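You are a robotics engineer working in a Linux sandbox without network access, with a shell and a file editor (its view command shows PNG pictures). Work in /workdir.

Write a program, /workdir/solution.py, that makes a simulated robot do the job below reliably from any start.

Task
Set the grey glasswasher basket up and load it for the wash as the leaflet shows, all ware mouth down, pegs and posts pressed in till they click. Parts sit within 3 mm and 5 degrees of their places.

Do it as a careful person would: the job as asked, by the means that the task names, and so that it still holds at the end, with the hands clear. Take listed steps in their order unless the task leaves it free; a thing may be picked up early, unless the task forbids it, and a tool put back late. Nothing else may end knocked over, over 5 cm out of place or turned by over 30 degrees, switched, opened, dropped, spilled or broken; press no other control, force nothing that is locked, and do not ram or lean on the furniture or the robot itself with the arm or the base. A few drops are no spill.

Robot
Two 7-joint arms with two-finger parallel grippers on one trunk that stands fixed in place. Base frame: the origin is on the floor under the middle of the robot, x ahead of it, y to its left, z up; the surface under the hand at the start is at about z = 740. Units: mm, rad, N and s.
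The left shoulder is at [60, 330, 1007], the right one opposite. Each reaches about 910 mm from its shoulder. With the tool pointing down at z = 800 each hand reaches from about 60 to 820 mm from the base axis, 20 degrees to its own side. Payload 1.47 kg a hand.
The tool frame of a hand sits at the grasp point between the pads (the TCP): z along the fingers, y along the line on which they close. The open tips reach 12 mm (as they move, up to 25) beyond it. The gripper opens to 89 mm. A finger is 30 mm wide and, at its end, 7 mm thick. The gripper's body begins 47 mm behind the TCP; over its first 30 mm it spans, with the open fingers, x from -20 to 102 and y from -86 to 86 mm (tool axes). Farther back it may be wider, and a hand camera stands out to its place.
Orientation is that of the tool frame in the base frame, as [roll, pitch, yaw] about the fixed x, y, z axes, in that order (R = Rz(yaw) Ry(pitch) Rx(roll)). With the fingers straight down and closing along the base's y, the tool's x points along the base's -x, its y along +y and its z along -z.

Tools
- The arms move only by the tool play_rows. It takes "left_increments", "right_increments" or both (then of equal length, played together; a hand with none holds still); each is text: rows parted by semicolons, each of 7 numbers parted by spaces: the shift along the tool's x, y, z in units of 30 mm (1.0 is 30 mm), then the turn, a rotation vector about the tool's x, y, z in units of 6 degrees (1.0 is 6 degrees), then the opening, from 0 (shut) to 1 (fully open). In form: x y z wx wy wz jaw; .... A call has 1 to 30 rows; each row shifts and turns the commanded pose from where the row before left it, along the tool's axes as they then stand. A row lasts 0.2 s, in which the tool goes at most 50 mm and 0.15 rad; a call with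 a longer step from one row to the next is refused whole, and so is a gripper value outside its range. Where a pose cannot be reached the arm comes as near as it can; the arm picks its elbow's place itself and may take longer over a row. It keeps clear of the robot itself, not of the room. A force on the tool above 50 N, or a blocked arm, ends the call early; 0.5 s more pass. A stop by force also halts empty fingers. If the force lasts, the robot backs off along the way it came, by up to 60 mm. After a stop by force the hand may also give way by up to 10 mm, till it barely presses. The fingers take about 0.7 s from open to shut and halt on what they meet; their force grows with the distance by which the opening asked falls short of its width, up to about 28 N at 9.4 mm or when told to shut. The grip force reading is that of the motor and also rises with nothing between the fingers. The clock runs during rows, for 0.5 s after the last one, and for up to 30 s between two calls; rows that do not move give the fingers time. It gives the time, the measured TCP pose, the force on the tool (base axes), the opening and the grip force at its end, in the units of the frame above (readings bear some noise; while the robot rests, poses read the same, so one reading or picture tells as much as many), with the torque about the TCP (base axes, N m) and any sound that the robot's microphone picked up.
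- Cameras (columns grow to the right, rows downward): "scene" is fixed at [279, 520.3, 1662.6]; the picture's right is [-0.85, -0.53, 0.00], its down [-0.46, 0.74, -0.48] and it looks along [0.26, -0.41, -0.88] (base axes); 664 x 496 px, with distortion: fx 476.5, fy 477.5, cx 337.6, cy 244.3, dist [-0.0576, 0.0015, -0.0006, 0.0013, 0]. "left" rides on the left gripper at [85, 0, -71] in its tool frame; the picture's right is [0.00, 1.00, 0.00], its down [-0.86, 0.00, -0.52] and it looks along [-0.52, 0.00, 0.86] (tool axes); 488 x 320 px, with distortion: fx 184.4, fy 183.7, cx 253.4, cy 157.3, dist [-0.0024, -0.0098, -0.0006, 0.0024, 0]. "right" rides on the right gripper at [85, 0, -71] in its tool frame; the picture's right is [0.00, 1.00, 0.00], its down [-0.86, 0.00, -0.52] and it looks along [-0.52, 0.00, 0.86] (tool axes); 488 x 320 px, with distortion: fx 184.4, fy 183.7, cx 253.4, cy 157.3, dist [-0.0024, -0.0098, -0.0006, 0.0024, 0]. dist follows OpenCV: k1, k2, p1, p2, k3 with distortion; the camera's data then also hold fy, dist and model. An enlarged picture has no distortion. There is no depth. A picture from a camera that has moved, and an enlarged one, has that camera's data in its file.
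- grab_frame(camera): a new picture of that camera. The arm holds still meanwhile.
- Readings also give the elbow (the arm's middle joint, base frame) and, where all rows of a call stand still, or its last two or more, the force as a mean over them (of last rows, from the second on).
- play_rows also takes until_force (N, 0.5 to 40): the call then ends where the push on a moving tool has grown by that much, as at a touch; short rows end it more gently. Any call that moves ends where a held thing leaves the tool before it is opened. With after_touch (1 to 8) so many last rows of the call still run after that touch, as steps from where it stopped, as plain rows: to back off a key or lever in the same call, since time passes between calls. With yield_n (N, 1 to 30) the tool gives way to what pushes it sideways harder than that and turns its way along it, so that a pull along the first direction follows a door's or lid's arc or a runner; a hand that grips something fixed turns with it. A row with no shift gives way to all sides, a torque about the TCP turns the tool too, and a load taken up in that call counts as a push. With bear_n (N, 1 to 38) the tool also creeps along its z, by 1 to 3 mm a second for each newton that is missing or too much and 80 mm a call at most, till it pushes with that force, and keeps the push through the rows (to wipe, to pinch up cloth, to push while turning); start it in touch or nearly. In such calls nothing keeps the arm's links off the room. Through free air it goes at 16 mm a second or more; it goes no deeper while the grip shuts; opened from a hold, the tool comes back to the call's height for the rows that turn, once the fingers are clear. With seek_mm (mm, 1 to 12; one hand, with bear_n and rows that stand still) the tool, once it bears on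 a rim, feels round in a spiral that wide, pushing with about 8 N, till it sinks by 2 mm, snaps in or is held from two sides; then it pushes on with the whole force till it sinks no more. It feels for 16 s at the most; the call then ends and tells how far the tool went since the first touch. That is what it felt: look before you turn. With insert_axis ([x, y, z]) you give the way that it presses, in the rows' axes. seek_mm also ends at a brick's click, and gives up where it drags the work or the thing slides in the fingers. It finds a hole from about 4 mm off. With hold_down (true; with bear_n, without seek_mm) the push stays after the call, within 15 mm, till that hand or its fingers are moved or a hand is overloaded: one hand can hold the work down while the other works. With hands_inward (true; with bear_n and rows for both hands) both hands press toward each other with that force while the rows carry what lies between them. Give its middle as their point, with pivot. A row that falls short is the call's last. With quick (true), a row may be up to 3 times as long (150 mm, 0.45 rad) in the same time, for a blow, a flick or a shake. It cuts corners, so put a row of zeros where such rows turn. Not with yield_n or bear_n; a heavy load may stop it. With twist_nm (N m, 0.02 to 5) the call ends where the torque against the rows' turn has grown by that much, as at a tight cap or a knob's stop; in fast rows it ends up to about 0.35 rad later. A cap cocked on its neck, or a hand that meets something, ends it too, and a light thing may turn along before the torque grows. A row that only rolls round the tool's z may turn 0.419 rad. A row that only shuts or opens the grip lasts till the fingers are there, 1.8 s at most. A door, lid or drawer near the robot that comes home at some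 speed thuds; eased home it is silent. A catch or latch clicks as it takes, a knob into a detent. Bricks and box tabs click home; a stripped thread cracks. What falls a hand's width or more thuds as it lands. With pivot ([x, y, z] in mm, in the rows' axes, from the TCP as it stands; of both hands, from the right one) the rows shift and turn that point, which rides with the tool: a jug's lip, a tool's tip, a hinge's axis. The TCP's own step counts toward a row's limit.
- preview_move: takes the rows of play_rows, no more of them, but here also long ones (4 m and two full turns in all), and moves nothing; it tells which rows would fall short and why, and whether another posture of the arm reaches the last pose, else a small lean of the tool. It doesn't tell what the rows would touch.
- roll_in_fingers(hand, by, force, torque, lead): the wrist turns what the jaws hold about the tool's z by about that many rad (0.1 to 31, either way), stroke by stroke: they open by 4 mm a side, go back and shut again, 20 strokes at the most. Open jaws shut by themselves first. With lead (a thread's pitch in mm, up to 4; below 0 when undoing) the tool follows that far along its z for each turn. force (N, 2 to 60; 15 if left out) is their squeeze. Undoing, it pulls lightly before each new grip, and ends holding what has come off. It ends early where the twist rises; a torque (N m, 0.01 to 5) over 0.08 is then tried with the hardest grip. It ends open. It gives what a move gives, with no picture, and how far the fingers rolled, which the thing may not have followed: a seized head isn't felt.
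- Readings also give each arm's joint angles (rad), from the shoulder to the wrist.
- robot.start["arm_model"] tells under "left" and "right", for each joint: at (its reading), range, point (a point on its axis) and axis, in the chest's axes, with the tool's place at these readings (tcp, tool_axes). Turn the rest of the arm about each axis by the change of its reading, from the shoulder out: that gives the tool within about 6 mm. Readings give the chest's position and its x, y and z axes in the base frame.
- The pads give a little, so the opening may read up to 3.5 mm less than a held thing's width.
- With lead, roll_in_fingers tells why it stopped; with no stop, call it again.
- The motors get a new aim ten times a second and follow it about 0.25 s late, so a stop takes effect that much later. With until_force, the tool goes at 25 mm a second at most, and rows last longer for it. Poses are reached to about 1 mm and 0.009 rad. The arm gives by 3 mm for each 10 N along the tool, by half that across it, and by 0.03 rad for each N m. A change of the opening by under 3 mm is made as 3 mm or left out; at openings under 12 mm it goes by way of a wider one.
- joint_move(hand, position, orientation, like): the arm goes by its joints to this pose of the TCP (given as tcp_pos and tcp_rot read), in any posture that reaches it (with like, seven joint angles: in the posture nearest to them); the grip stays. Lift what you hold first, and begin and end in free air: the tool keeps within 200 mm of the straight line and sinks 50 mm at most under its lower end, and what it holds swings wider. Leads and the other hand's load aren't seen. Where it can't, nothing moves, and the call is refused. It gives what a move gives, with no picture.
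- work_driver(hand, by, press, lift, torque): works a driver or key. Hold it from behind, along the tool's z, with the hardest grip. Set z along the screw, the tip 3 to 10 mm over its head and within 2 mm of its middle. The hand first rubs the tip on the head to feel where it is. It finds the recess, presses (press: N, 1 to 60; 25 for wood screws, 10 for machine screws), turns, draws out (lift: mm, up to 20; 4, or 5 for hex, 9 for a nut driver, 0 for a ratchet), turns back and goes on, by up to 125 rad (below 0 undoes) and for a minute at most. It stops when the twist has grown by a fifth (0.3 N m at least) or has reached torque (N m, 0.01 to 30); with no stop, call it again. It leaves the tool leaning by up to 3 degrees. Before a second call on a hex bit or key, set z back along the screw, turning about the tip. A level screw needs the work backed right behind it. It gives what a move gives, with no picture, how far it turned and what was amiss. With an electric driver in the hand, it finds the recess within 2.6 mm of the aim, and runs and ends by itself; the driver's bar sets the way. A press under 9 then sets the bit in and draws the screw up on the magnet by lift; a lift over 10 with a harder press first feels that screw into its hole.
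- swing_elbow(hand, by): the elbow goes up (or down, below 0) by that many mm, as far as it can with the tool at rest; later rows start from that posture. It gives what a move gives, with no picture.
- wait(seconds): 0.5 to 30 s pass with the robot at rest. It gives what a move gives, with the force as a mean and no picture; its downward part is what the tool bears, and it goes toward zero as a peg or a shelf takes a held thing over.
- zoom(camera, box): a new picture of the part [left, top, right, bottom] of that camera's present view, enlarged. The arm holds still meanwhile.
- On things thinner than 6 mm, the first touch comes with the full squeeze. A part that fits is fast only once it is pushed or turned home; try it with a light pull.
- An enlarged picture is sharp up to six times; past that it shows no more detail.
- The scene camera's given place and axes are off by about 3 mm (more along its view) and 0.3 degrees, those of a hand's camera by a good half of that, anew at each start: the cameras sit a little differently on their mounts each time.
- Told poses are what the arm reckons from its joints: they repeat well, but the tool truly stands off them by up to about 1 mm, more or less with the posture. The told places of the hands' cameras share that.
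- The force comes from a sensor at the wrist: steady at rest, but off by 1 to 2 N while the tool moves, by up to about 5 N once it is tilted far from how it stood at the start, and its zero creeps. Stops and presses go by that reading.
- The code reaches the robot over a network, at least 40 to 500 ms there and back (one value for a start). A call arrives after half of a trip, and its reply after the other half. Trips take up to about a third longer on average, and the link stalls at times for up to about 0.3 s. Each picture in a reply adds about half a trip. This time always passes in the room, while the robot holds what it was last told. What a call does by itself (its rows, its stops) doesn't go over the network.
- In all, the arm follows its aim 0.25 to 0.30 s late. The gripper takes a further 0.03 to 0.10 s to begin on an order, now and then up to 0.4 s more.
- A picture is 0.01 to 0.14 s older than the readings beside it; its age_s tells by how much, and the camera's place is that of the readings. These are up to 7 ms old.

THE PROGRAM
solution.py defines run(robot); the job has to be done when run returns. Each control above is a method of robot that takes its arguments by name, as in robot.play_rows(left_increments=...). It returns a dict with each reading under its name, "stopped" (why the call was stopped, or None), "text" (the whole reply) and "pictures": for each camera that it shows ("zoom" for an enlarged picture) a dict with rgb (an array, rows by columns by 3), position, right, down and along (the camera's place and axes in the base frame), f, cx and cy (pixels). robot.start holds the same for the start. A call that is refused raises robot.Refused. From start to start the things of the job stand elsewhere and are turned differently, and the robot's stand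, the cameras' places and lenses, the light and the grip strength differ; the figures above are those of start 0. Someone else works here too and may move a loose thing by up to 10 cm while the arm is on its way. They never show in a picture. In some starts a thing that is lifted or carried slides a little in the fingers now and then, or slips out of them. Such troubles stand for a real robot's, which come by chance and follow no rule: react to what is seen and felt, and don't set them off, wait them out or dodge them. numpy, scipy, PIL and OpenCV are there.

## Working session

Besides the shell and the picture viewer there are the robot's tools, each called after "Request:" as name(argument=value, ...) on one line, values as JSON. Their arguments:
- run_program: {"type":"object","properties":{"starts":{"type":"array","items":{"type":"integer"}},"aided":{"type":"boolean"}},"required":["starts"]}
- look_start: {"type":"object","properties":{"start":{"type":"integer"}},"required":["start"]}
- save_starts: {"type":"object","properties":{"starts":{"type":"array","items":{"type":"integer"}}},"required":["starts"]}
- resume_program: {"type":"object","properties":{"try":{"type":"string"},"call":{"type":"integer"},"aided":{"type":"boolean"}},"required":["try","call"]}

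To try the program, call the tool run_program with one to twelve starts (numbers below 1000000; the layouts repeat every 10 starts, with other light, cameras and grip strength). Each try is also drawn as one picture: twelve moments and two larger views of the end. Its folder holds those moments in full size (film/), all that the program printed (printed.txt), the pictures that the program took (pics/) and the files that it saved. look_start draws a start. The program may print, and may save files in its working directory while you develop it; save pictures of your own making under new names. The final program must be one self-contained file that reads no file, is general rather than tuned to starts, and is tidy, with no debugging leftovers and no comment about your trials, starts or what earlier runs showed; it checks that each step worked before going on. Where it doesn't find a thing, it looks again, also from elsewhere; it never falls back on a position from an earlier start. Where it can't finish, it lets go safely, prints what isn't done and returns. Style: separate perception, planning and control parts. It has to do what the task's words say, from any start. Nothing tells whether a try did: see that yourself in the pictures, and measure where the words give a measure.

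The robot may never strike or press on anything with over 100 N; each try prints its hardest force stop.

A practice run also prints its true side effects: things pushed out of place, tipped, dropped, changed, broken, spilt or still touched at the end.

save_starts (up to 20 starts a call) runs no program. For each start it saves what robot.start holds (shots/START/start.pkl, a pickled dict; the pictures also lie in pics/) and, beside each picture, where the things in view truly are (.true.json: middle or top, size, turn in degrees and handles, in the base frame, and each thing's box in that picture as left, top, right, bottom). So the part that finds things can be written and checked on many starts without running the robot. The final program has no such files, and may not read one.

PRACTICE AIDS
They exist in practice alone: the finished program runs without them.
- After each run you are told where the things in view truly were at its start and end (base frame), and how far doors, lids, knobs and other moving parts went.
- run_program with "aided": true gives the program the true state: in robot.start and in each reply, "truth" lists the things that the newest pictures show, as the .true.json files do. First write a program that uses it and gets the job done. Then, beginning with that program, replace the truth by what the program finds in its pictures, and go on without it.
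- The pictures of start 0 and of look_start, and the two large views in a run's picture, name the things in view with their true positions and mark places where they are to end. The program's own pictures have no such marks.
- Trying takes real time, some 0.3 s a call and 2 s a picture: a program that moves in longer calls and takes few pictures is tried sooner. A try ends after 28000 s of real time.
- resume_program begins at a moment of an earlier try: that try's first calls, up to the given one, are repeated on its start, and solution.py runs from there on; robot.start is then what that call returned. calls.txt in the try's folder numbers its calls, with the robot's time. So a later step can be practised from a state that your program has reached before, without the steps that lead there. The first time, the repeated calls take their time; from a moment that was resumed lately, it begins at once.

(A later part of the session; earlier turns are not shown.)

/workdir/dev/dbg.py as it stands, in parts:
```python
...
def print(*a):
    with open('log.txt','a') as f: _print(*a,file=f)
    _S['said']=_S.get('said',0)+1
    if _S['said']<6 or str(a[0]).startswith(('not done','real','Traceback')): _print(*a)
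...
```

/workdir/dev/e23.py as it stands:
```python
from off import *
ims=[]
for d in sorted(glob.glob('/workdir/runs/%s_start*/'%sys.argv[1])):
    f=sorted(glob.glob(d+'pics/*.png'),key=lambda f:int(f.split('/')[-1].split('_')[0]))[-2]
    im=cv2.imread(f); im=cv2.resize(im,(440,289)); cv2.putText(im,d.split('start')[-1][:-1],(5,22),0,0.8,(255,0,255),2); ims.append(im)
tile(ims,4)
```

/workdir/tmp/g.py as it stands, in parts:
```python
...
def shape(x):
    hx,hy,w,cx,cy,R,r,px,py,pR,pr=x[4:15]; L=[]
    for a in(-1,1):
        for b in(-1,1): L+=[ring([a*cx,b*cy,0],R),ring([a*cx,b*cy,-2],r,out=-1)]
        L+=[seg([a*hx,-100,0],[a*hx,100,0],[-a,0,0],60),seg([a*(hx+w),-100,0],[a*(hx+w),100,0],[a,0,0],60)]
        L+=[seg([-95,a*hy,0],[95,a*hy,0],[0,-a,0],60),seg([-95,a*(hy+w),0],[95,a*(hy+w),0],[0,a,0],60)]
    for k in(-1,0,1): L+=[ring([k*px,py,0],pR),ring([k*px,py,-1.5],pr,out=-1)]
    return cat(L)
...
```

Request:
run_program(starts=[110,111,112,113,114,115,116,117,118,119])

```text
start 110: the program ran to its end; ended at 2072 s after 904 calls; force stops 0; side effects: none; picture: runs/036_start110/film.png
truly, at the start (base frame, mm): 
truly, at the end (base frame, mm): long divider middle [591.0, 101.0, 771.0], turned -90.0 degrees; cross divider middle [556.0, 139.0, 771.0], turned 180.0 degrees; long divider middle [521.0, 102.0, 771.0], turned -90.0 degrees; cross divider middle [555.0, 64.0, 771.0], turned 180.0 degrees; amber water glass middle [485.0, 175.0, 785.0], turned 39.0 degrees; amber water glass middle [486.0, 102.0, 785.0], turned 95.0 degrees; amber water glass middle [485.0, 28.0, 785.0], turned 61.0 degrees; green water glass middle [556.0, 175.0, 788.0], turned 36.0 degrees; green water glass middle [556.0, 101.0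, 788.0], turned 84.0 degrees; green water glass middle [557.0, 27.0, 788.0], turned 68.0 degrees; red coffee beaker middle [626.0, 101.0, 786.0], turned 71.0 degrees; red coffee beaker middle [625.0, 27.0, 786.0], turned 73.0 degrees; red coffee beaker middle [626.0, 175.0, 786.0], turned 47.0 degrees; stacking post middle [440.0, 222.0, 810.0], turned -133.0 degrees; stacking post middle [670.0, -20.0, 810.0], turned -84.0 degrees; stacking post middle [440.0, -20.0, 810.0], turned -179.0 degrees

start 111: the program ran to its end; ended at 2084 s after 939 calls; force stops 0; side effects: none; picture: runs/036_start111/film.png
truly, at the start (base frame, mm): 
truly, at the end (base frame, mm): long divider middle [590.0, 0.0, 771.0], turned -90.0 degrees; cross divider middle [555.0, 36.0, 771.0], turned -180.0 degrees; long divider middle [520.0, 0.0, 771.0], turned -90.0 degrees; cross divider middle [555.0, -37.0, 771.0], turned -180.0 degrees; amber water glass middle [484.0, 74.0, 785.0], turned 50.0 degrees; amber water glass middle [485.0, -1.0, 785.0], turned 105.0 degrees; amber water glass middle [485.0, -75.0, 785.0], turned 91.0 degrees; green water glass middle [554.0, 74.0, 788.0], turned 47.0 degrees; green water glass middle [555.0, -74.0, 788.0], turned 70.0 degrees; green water glass middle [555.0, -1.0, 788.0], turned 98.0 degrees; red coffee beaker middle [625.0, -74.0, 786.0], turned 73.0 degrees; red coffee beaker middle [625.0, 0.0, 786.0], turned 89.0 degrees; red coffee beaker middle [625.0, 73.0, 786.0], turned 58.0 degrees; stacking post middle [439.0, 120.0, 810.0], turned 142.0 degrees; stacking post middle [669.0, 121.0, 810.0], turned -100.0 degrees; stacking post middle [440.0, -122.0, 810.0], turned -154.0 degrees

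start 112: the program ran to its end; ended at 2166 s after 1097 calls; force stops 0; side effects: none; picture: runs/036_start112/film.png
truly, at the start (base frame, mm): 
truly, at the end (base frame, mm): long divider middle [590.0, -49.0, 771.0], turned 90.0 degrees; cross divider middle [555.0, -12.0, 771.0], turned 0.0 degrees; long divider middle [520.0, -49.0, 771.0], turned 90.0 degrees; cross divider middle [555.0, -86.0, 771.0], turned 0.0 degrees; amber water glass middle [485.0, -50.0, 785.0], turned 99.0 degrees; amber water glass middle [484.0, 24.0, 785.0], turned 51.0 degrees; amber water glass middle [486.0, -123.0, 785.0], turned 74.0 degrees; green water glass middle [555.0, 26.0, 788.0], turned 52.0 degrees; green water glass middle [556.0, -49.0, 788.0], turned 95.0 degrees; green water glass middle [557.0, -123.0, 788.0], turned 62.0 degrees; red coffee beaker middle [624.0, 25.0, 786.0], turned 61.0 degrees; red coffee beaker middle [626.0, -48.0, 786.0], turned 62.0 degrees; red coffee beaker middle [625.0, -123.0, 786.0], turned 78.0 degrees; stacking post middle [670.0, -169.0, 810.0], turned -178.0 degrees; stacking post middle [439.0, 71.0, 810.0], turned -156.0 degrees; stacking post middle [440.0, -171.0, 810.0], turned 122.0 degrees
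right green glass: the green glass is no longer where it was

start 113: the program ran to its end; ended at 2774 s after 1129 calls; force stops 0; side effects: none; picture: runs/036_start113/film.png
truly, at the start (base frame, mm): long divider middle [585.0, -283.0, 771.0], turned -90.0 degrees; cross divider middle [685.0, -283.0, 771.0], turned -90.0 degrees; long divider middle [635.0, -283.0, 771.0], turned -90.0 degrees; cross divider middle [735.0, -283.0, 771.0], turned -90.0 degrees; amber water glass middle [576.0, 284.0, 781.0], turned 92.0 degrees; amber water glass middle [482.0, 200.0, 781.0], turned 92.0 degrees; amber water glass middle [671.0, 367.0, 781.0], turned 92.0 degrees; green water glass middle [476.0, 360.0, 784.0], turned 92.0 degrees; green water glass middle [579.0, 204.0, 784.0], turned 92.0 degrees; green water glass middle [674.0, 287.0, 784.0], turned 92.0 degrees; red coffee beaker middle [479.0, 280.0, 782.0], turned 92.0 degrees; red coffee beaker middle [574.0, 364.0, 782.0], turned 92.0 degrees; red coffee beaker middle [677.0, 208.0, 782.0], turned 92.0 degrees; stacking post middle [496.0, -179.0, 759.0], turned -25.0 degrees; stacking post middle [497.0, -462.0, 751.0], turned -54.0 degrees; stacking post middle [434.0, -151.0, 751.0], turned -136.0 degrees
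truly, at the end (base frame, mm): long divider middle [640.0, 2.0, 771.0], turned -90.0 degrees; cross divider middle [605.0, 39.0, 771.0], turned 180.0 degrees; long divider middle [570.0, 2.0, 771.0], turned -90.0 degrees; cross divider middle [605.0, -36.0, 771.0], turned 180.0 degrees; amber water glass middle [535.0, 76.0, 785.0], turned 52.0 degrees; amber water glass middle [535.0, 2.0, 785.0], turned 102.0 degrees; amber water glass middle [534.0, -71.0, 785.0], turned 93.0 degrees; green water glass middle [605.0, 76.0, 788.0], turned 43.0 degrees; green water glass middle [605.0, 3.0, 788.0], turned 78.0 degrees; green water glass middle [605.0, -74.0, 788.0], turned 52.0 degrees; red coffee beaker middle [675.0, 76.0, 786.0], turned 63.0 degrees; red coffee beaker middle [674.0, 2.0, 786.0], turned 144.0 degrees; red coffee beaker middle [674.0, -73.0, 786.0], turned 97.0 degrees; stacking post middle [490.0, -119.0, 810.0], turned 145.0 degrees; stacking post middle [720.0, -119.0, 810.0], turned -31.0 degrees; stacking post middle [490.0, 123.0, 810.0], turned 123.0 degrees
right red beaker: the red beaker is no longer where it was
left red beaker: the red beaker has slipped from the fingers
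right green glass: the green glass has slipped from the fingers
near right post: the post has slipped from the fingers

start 114: the program ran to its end; ended at 2250 s after 1000 calls; force stops 0; side effects: none; picture: runs/036_start114/film.png
truly, at the start (base frame, mm): long divider middle [579.0, -272.0, 771.0], turned -88.0 degrees; cross divider middle [679.0, -269.0, 771.0], turned -88.0 degrees; long divider middle [629.0, -271.0, 771.0], turned -88.0 degrees; cross divider middle [729.0, -267.0, 771.0], turned -88.0 degrees; amber water glass middle [579.0, 277.0, 781.0], turned 87.0 degrees; amber water glass middle [476.0, 202.0, 781.0], turned 87.0 degrees; amber water glass middle [681.0, 351.0, 781.0], turned 87.0 degrees; green water glass middle [486.0, 362.0, 784.0], turned 87.0 degrees; green water glass middle [574.0, 197.0, 784.0], turned 87.0 degrees; green water glass middle [677.0, 271.0, 784.0], turned 87.0 degrees; red coffee beaker middle [481.0, 282.0, 782.0], turned 87.0 degrees; red coffee beaker middle [583.0, 357.0, 782.0], turned 87.0 degrees; red coffee beaker middle [672.0, 191.0, 782.0], turned 87.0 degrees; stacking post middle [779.0, -9.0, 751.0], turned 119.0 degrees; stacking post middle [549.0, -279.0, 759.0], turned 1.0 degrees; stacking post middle [443.0, -342.0, 759.0], turned -128.0 degrees
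truly, at the end (base frame, mm): long divider middle [640.0, 0.0, 771.0], turned -90.0 degrees; cross divider middle [604.0, 37.0, 771.0], turned -180.0 degrees; long divider middle [570.0, 0.0, 771.0], turned -90.0 degrees; cross divider middle [604.0, -38.0, 771.0], turned -179.0 degrees; amber water glass middle [534.0, -75.0, 785.0], turned -63.0 degrees; amber water glass middle [534.0, -1.0, 785.0], turned -147.0 degrees; amber water glass middle [534.0, 73.0, 785.0], turned 20.0 degrees; green water glass middle [605.0, 74.0, 788.0], turned 46.0 degrees; green water glass middle [605.0, -75.0, 788.0], turned 78.0 degrees; green water glass middle [605.0, -1.0, 788.0], turned 92.0 degrees; red coffee beaker middle [675.0, 0.0, 786.0], turned 37.0 degrees; red coffee beaker middle [674.0, 74.0, 786.0], turned 38.0 degrees; red coffee beaker middle [675.0, -74.0, 786.0], turned 74.0 degrees; stacking post middle [719.0, 121.0, 810.0], turned -105.0 degrees; stacking post middle [490.0, -122.0, 810.0], turned 176.0 degrees; stacking post middle [489.0, 120.0, 810.0], turned -146.0 degrees
right amber glass: the amber glass has slipped from the fingers

start 115: the program ran to its end; ended at 1729 s after 891 calls; force stops 0; side effects: none; picture: runs/036_start115/film.png
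truly, at the start (base frame, mm): 
truly, at the end (base frame, mm): long divider middle [691.0, 151.0, 771.0], turned -90.0 degrees; cross divider middle [655.0, 188.0, 771.0], turned 180.0 degrees; long divider middle [620.0, 151.0, 771.0], turned -90.0 degrees; cross divider middle [655.0, 114.0, 771.0], turned -180.0 degrees; amber water glass middle [586.0, 150.0, 785.0], turned 82.0 degrees; amber water glass middle [586.0, 225.0, 785.0], turned 122.0 degrees; amber water glass middle [585.0, 77.0, 785.0], turned 94.0 degrees; green water glass middle [655.0, 151.0, 788.0], turned 74.0 degrees; green water glass middle [655.0, 77.0, 788.0], turned 81.0 degrees; green water glass middle [656.0, 224.0, 788.0], turned 35.0 degrees; red coffee beaker middle [725.0, 151.0, 786.0], turned 135.0 degrees; red coffee beaker middle [725.0, 77.0, 786.0], turned 102.0 degrees; red coffee beaker middle [725.0, 224.0, 786.0], turned 51.0 degrees; stacking post middle [770.0, 30.0, 810.0], turned -12.0 degrees; stacking post middle [770.0, 272.0, 810.0], turned -130.0 degrees; stacking post middle [540.0, 30.0, 810.0], turned 41.0 degrees

start 116: the program ran to its end; ended at 2823 s after 1256 calls; force stops 0; side effects: gr post3 on the floor; picture: runs/036_start116/film.png
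truly, at the start (base frame, mm): 
truly, at the end (base frame, mm): long divider middle [540.0, 50.0, 771.0], turned -90.0 degrees; cross divider middle [505.0, 87.0, 771.0], turned 180.0 degrees; long divider middle [470.0, 50.0, 771.0], turned -90.0 degrees; cross divider middle [506.0, 13.0, 771.0], turned 180.0 degrees; amber water glass middle [435.0, 124.0, 785.0], turned 56.0 degrees; amber water glass middle [435.0, 50.0, 785.0], turned 93.0 degrees; amber water glass middle [434.0, -23.0, 785.0], turned 62.0 degrees; green water glass middle [504.0, 124.0, 788.0], turned 50.0 degrees; green water glass middle [505.0, 51.0, 788.0], turned 81.0 degrees; green water glass middle [506.0, -24.0, 788.0], turned 70.0 degrees; red coffee beaker middle [575.0, -24.0, 786.0], turned 79.0 degrees; red coffee beaker middle [575.0, 124.0, 786.0], turned 57.0 degrees; red coffee beaker middle [575.0, 50.0, 786.0], turned 79.0 degrees; stacking post middle [389.0, 171.0, 810.0], turned -107.0 degrees; stacking post middle [619.0, 171.0, 810.0], turned 64.0 degrees; stacking post middle [620.0, -71.0, 810.0], turned -169.0 degrees
far left post: the post has slipped from the fingers
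near right post: no post is to be found
near right post: no post is to be found
near right post: no post is to be found
not done: the near right post

start 117: the program ran to its end; ended at 2182 s after 951 calls; force stops 0; side effects: none; picture: runs/036_start117/film.png
truly, at the start (base frame, mm): 
truly, at the end (base frame, mm): long divider middle [640.0, 0.0, 771.0], turned -90.0 degrees; cross divider middle [605.0, 38.0, 771.0], turned -180.0 degrees; long divider middle [570.0, 0.0, 771.0], turned -90.0 degrees; cross divider middle [605.0, -37.0, 771.0], turned -180.0 degrees; amber water glass middle [536.0, 0.0, 785.0], turned 87.0 degrees; amber water glass middle [535.0, 74.0, 785.0], turned 53.0 degrees; amber water glass middle [535.0, -73.0, 785.0], turned 69.0 degrees; green water glass middle [606.0, 74.0, 788.0], turned 58.0 degrees; green water glass middle [605.0, 0.0, 788.0], turned 81.0 degrees; green water glass middle [606.0, -74.0, 788.0], turned 73.0 degrees; red coffee beaker middle [675.0, 74.0, 786.0], turned 45.0 degrees; red coffee beaker middle [676.0, -74.0, 786.0], turned 148.0 degrees; red coffee beaker middle [675.0, 1.0, 786.0], turned 74.0 degrees; stacking post middle [490.0, 121.0, 810.0], turned -160.0 degrees; stacking post middle [720.0, 122.0, 810.0], turned -44.0 degrees; stacking post middle [720.0, -120.0, 810.0], turned 14.0 degrees
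right red beaker: the red beaker is no longer where it was

start 118: the program ran to its end; ended at 1944 s after 1005 calls; force stops 0; side effects: none; picture: runs/036_start118/film.png
truly, at the start (base frame, mm): 
truly, at the end (base frame, mm): long divider middle [639.0, 150.0, 771.0], turned -90.0 degrees; cross divider middle [604.0, 187.0, 771.0], turned -180.0 degrees; long divider middle [569.0, 150.0, 771.0], turned -90.0 degrees; cross divider middle [605.0, 113.0, 771.0], turned -180.0 degrees; amber water glass middle [534.0, 223.0, 785.0], turned 50.0 degrees; amber water glass middle [535.0, 75.0, 785.0], turned 92.0 degrees; amber water glass middle [535.0, 150.0, 785.0], turned 81.0 degrees; green water glass middle [605.0, 150.0, 788.0], turned 62.0 degrees; green water glass middle [605.0, 76.0, 788.0], turned 78.0 degrees; green water glass middle [605.0, 224.0, 788.0], turned 46.0 degrees; red coffee beaker middle [675.0, 77.0, 786.0], turned 76.0 degrees; red coffee beaker middle [675.0, 150.0, 786.0], turned 63.0 degrees; red coffee beaker middle [674.0, 225.0, 786.0], turned 53.0 degrees; stacking post middle [719.0, 271.0, 810.0], turned 172.0 degrees; stacking post middle [489.0, 270.0, 810.0], turned -174.0 degrees; stacking post middle [490.0, 28.0, 810.0], turned -142.0 degrees

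start 119: the program ran to its end; ended at 2176 s after 1001 calls; force stops 0; side effects: none; picture: runs/036_start119/film.png
truly, at the start (base frame, mm): 
truly, at the end (base frame, mm): long divider middle [589.0, -1.0, 771.0], turned 90.0 degrees; cross divider middle [554.0, 37.0, 771.0], turned 0.0 degrees; long divider middle [519.0, 0.0, 771.0], turned 90.0 degrees; cross divider middle [553.0, -37.0, 771.0], turned 0.0 degrees; amber water glass middle [483.0, 0.0, 785.0], turned 42.0 degrees; amber water glass middle [484.0, 74.0, 785.0], turned 115.0 degrees; amber water glass middle [483.0, -73.0, 785.0], turned 86.0 degrees; green water glass middle [554.0, 74.0, 788.0], turned 132.0 degrees; green water glass middle [553.0, -74.0, 788.0], turned 78.0 degrees; green water glass middle [554.0, -1.0, 788.0], turned 70.0 degrees; red coffee beaker middle [623.0, -74.0, 786.0], turned 67.0 degrees; red coffee beaker middle [623.0, 0.0, 786.0], turned 67.0 degrees; red coffee beaker middle [624.0, 73.0, 786.0], turned 53.0 degrees; stacking post middle [438.0, -121.0, 810.0], turned -99.0 degrees; stacking post middle [669.0, 120.0, 810.0], turned -37.0 degrees; stacking post middle [439.0, 121.0, 810.0], turned 176.0 degrees
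left green glass: the green glass has slipped from the fingers
```

```bash
cd /workdir; cmp solution.py runs/036_start110/solution.py && echo same; ls runs | tail -12; cd dev; PYTHONPATH=.:$PYTHONPATH python e23.py 036; ls -la /workdir/tmp/a.png
```

```text
same
035_start109
035_start92
036_start110
036_start111
036_start112
036_start113
036_start114
036_start115
036_start116
036_start117
036_start118
036_start119
-rw-r--r-- 1 agent agent 2073193 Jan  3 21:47 /workdir/tmp/a.png
```

View /workdir/tmp/a.png

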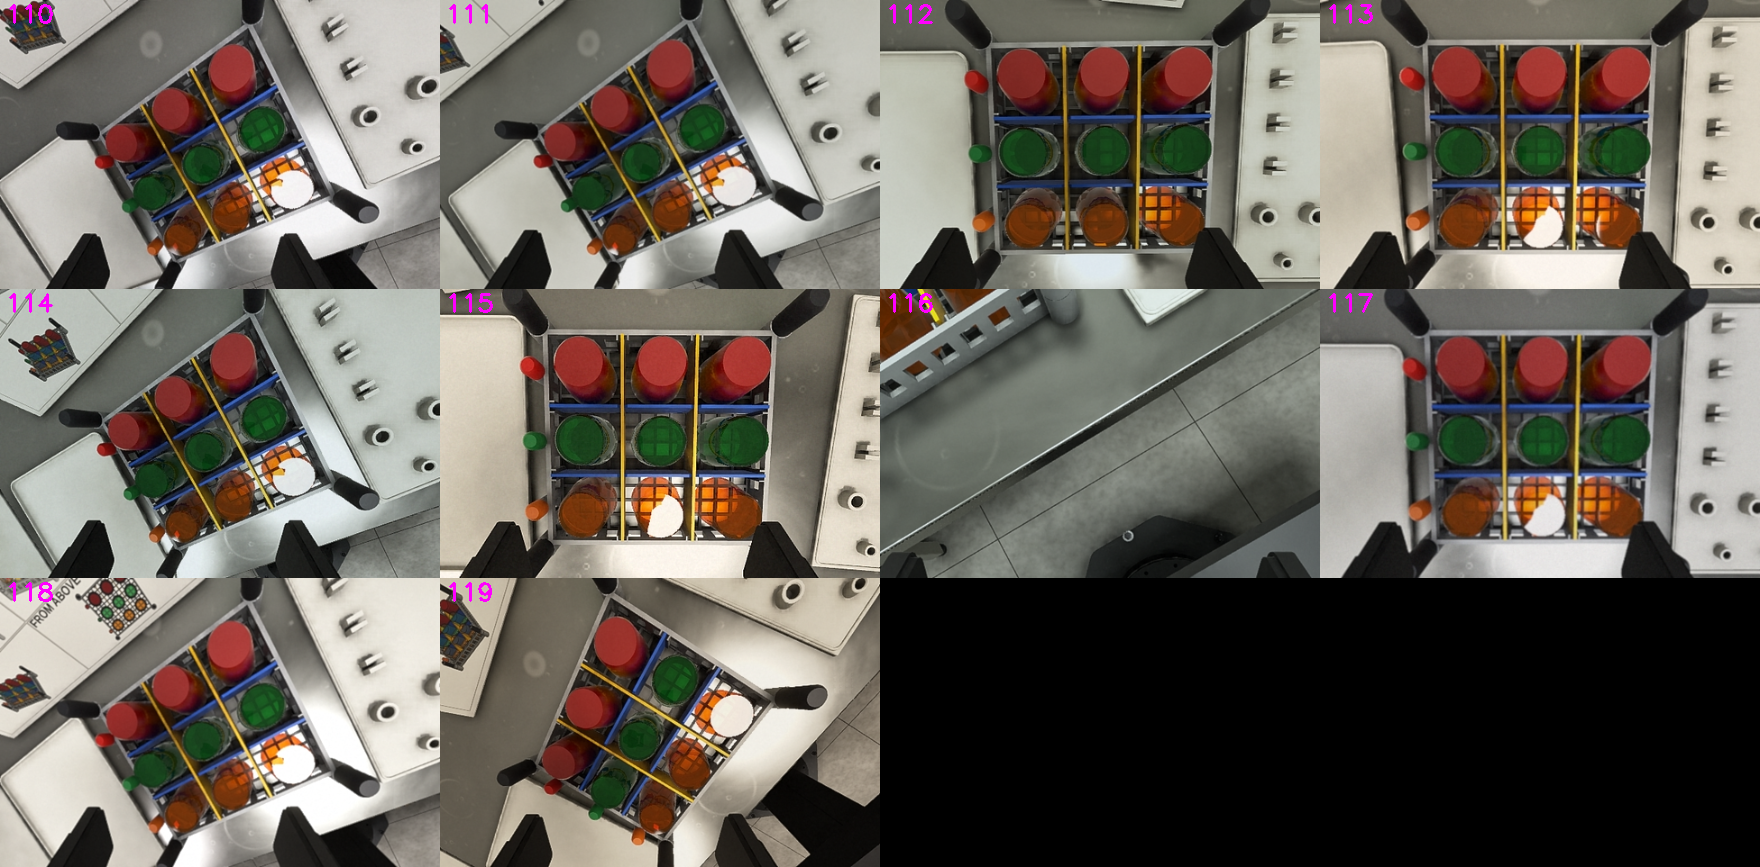

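```bash
cd /workdir; cat dev/e23.py; for d in runs/036_start11*; do echo "== $d"; cat $d/printed.txt | tail -12; done; ls runs/036_start110
```

```text
from off import *
ims=[]
for d in sorted(glob.glob('/workdir/runs/%s_start*/'%sys.argv[1])):
    f=sorted(glob.glob(d+'pics/*.png'),key=lambda f:int(f.split('/')[-1].split('_')[0]))[-2]
    im=cv2.imread(f); im=cv2.resize(im,(440,289)); cv2.putText(im,d.split('start')[-1][:-1],(5,22),0,0.8,(255,0,255),2); ims.append(im)
tile(ims,4)
== runs/036_start110
== runs/036_start111
== runs/036_start112
right green glass: the green glass is no longer where it was
== runs/036_start113
right red beaker: the red beaker is no longer where it was
left red beaker: the red beaker has slipped from the fingers
right green glass: the green glass has slipped from the fingers
near right post: the post has slipped from the fingers
== runs/036_start114
right amber glass: the amber glass has slipped from the fingers
== runs/036_start115
== runs/036_start116
far left post: the post has slipped from the fingers
near right post: no post is to be found
near right post: no post is to be found
near right post: no post is to be found
not done: the near right post
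== runs/036_start117
right red beaker: the red beaker is no longer where it was
== runs/036_start118
== runs/036_start119
left green glass: the green glass has slipped from the fingers
calls.txt
film
film.png
pics
printed.txt
solution.py
```

```bash
cd /workdir; ls runs/036_start110/film; python - <<'E'
import cv2,glob
for f in sorted(glob.glob('runs/036_start110/film/*.png'))+['runs/036_start110/film.png']:
    print(f,cv2.imread(f).shape)
E
grep -nE "open\(|pickle|truth|imwrite|np\.load|np\.save" solution.py | head
```

```text
00_0s.png
01_47s.png
02_140s.png
03_200s.png
04_324s.png
05_450s.png
06_744s.png
07_1024s.png
08_1259s.png
09_1494s.png
10_1859s.png
11_2072s.png
runs/036_start110/film/00_0s.png (400, 640, 3)
runs/036_start110/film/01_47s.png (400, 640, 3)
runs/036_start110/film/02_140s.png (400, 640, 3)
runs/036_start110/film/03_200s.png (400, 640, 3)
runs/036_start110/film/04_324s.png (400, 640, 3)
runs/036_start110/film/05_450s.png (400, 640, 3)
runs/036_start110/film/06_744s.png (400, 640, 3)
runs/036_start110/film/07_1024s.png (400, 640, 3)
runs/036_start110/film/08_1259s.png (400, 640, 3)
runs/036_start110/film/09_1494s.png (400, 640, 3)
runs/036_start110/film/10_1859s.png (400, 640, 3)
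runs/036_start110/film/11_2072s.png (400, 640, 3)
runs/036_start110/film.png (1000, 1280, 3)
```

```bash
cd /workdir; python - <<'E'
import cv2,glob,numpy as np
ims=[]
for d in sorted(glob.glob('runs/036_start*/')):
    im=cv2.imread(sorted(glob.glob(d+'film/*.png'))[-1])
    cv2.putText(im,d.split('start')[-1][:-1],(5,22),0,0.8,(255,0,255),2); ims.append(im)
while len(ims)%3: ims.append(np.zeros_like(ims[0]))
cv2.imwrite('tmp/ends036.png',np.vstack([np.hstack(ims[i:i+3]) for i in range(0,len(ims),3)]))
E
```

```text
(no output)
```

View /workdir/tmp/ends036.png

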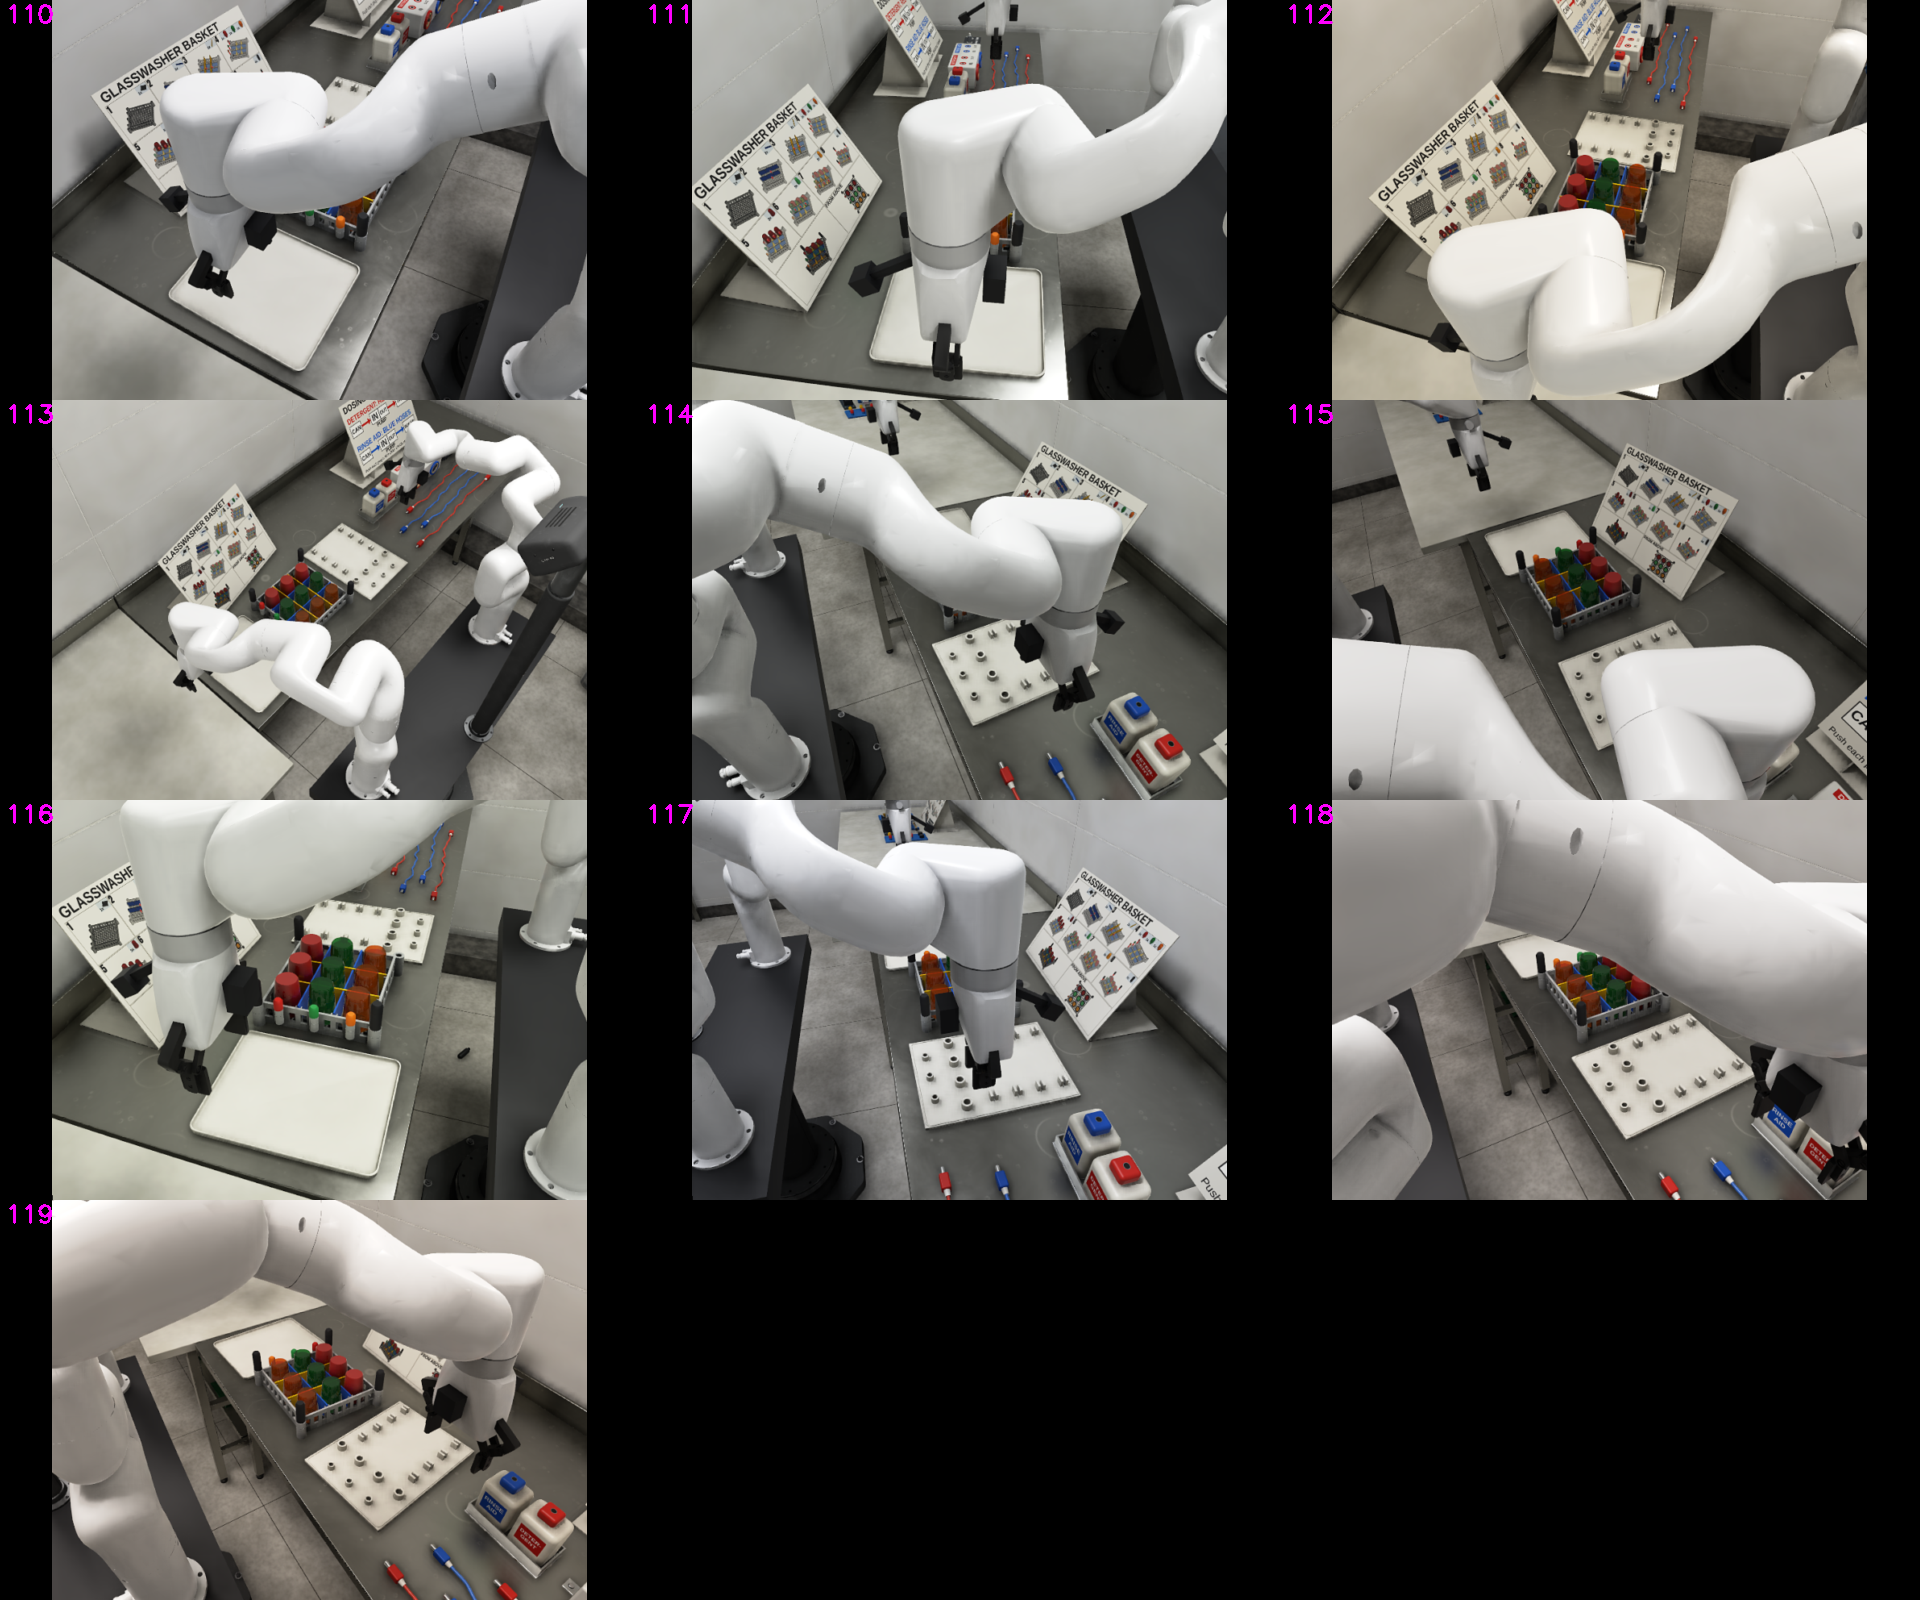

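```bash
cd /workdir; python - <<'E'
import cv2,glob,numpy as np
fs=sorted(glob.glob('runs/036_start117/pics/*.png'),key=lambda f:int(f.split('/')[-1].split('_')[0]))[-3:]
top=np.hstack([cv2.resize(cv2.imread(f),(488,320)) for f in fs])
film=cv2.imread('runs/036_start117/film.png')[600:]
film=cv2.resize(film,(top.shape[1],int(film.shape[0]*top.shape[1]/film.shape[1])))
cv2.imwrite('tmp/end117.png',np.vstack([top,film]))
E
```

```text
(no output)
```

View /workdir/tmp/end117.png

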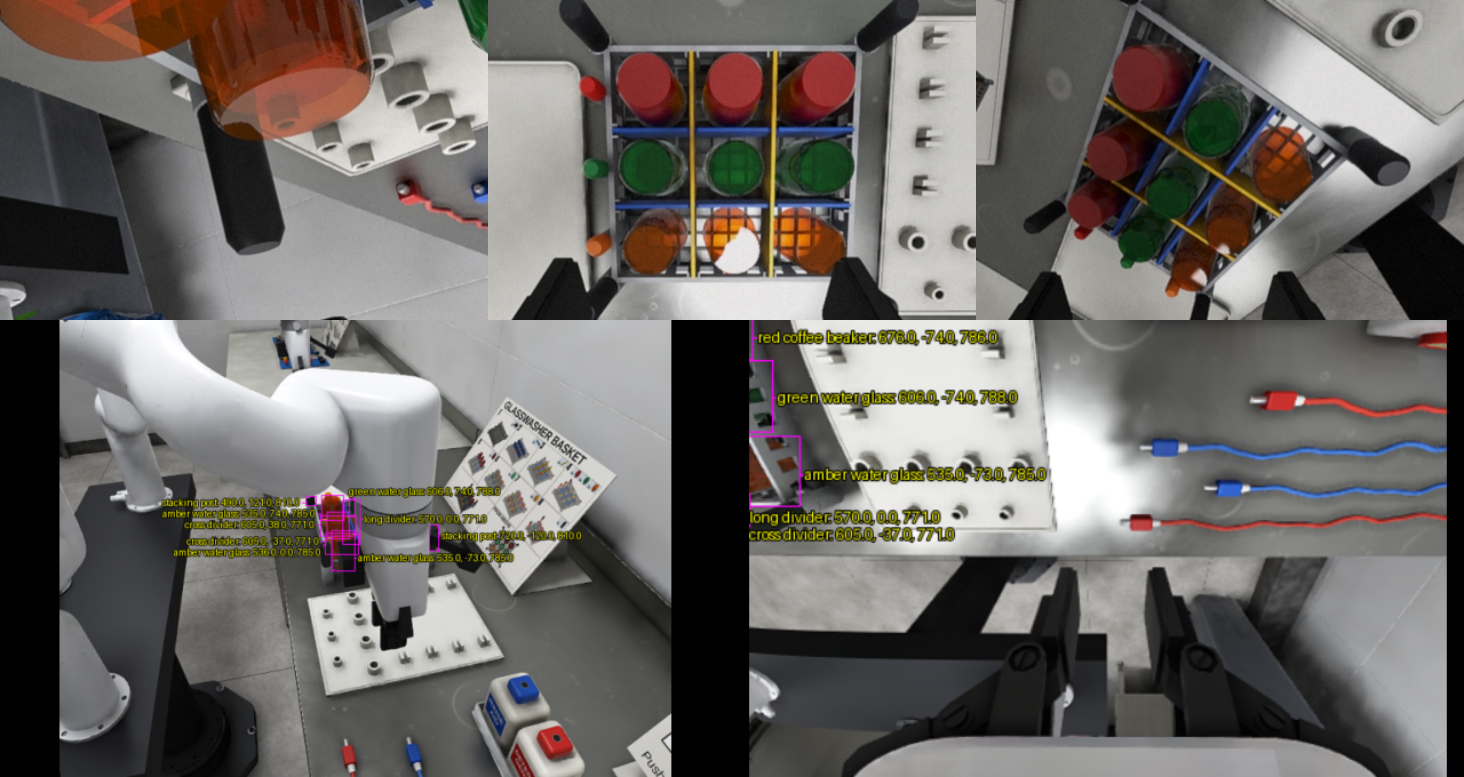

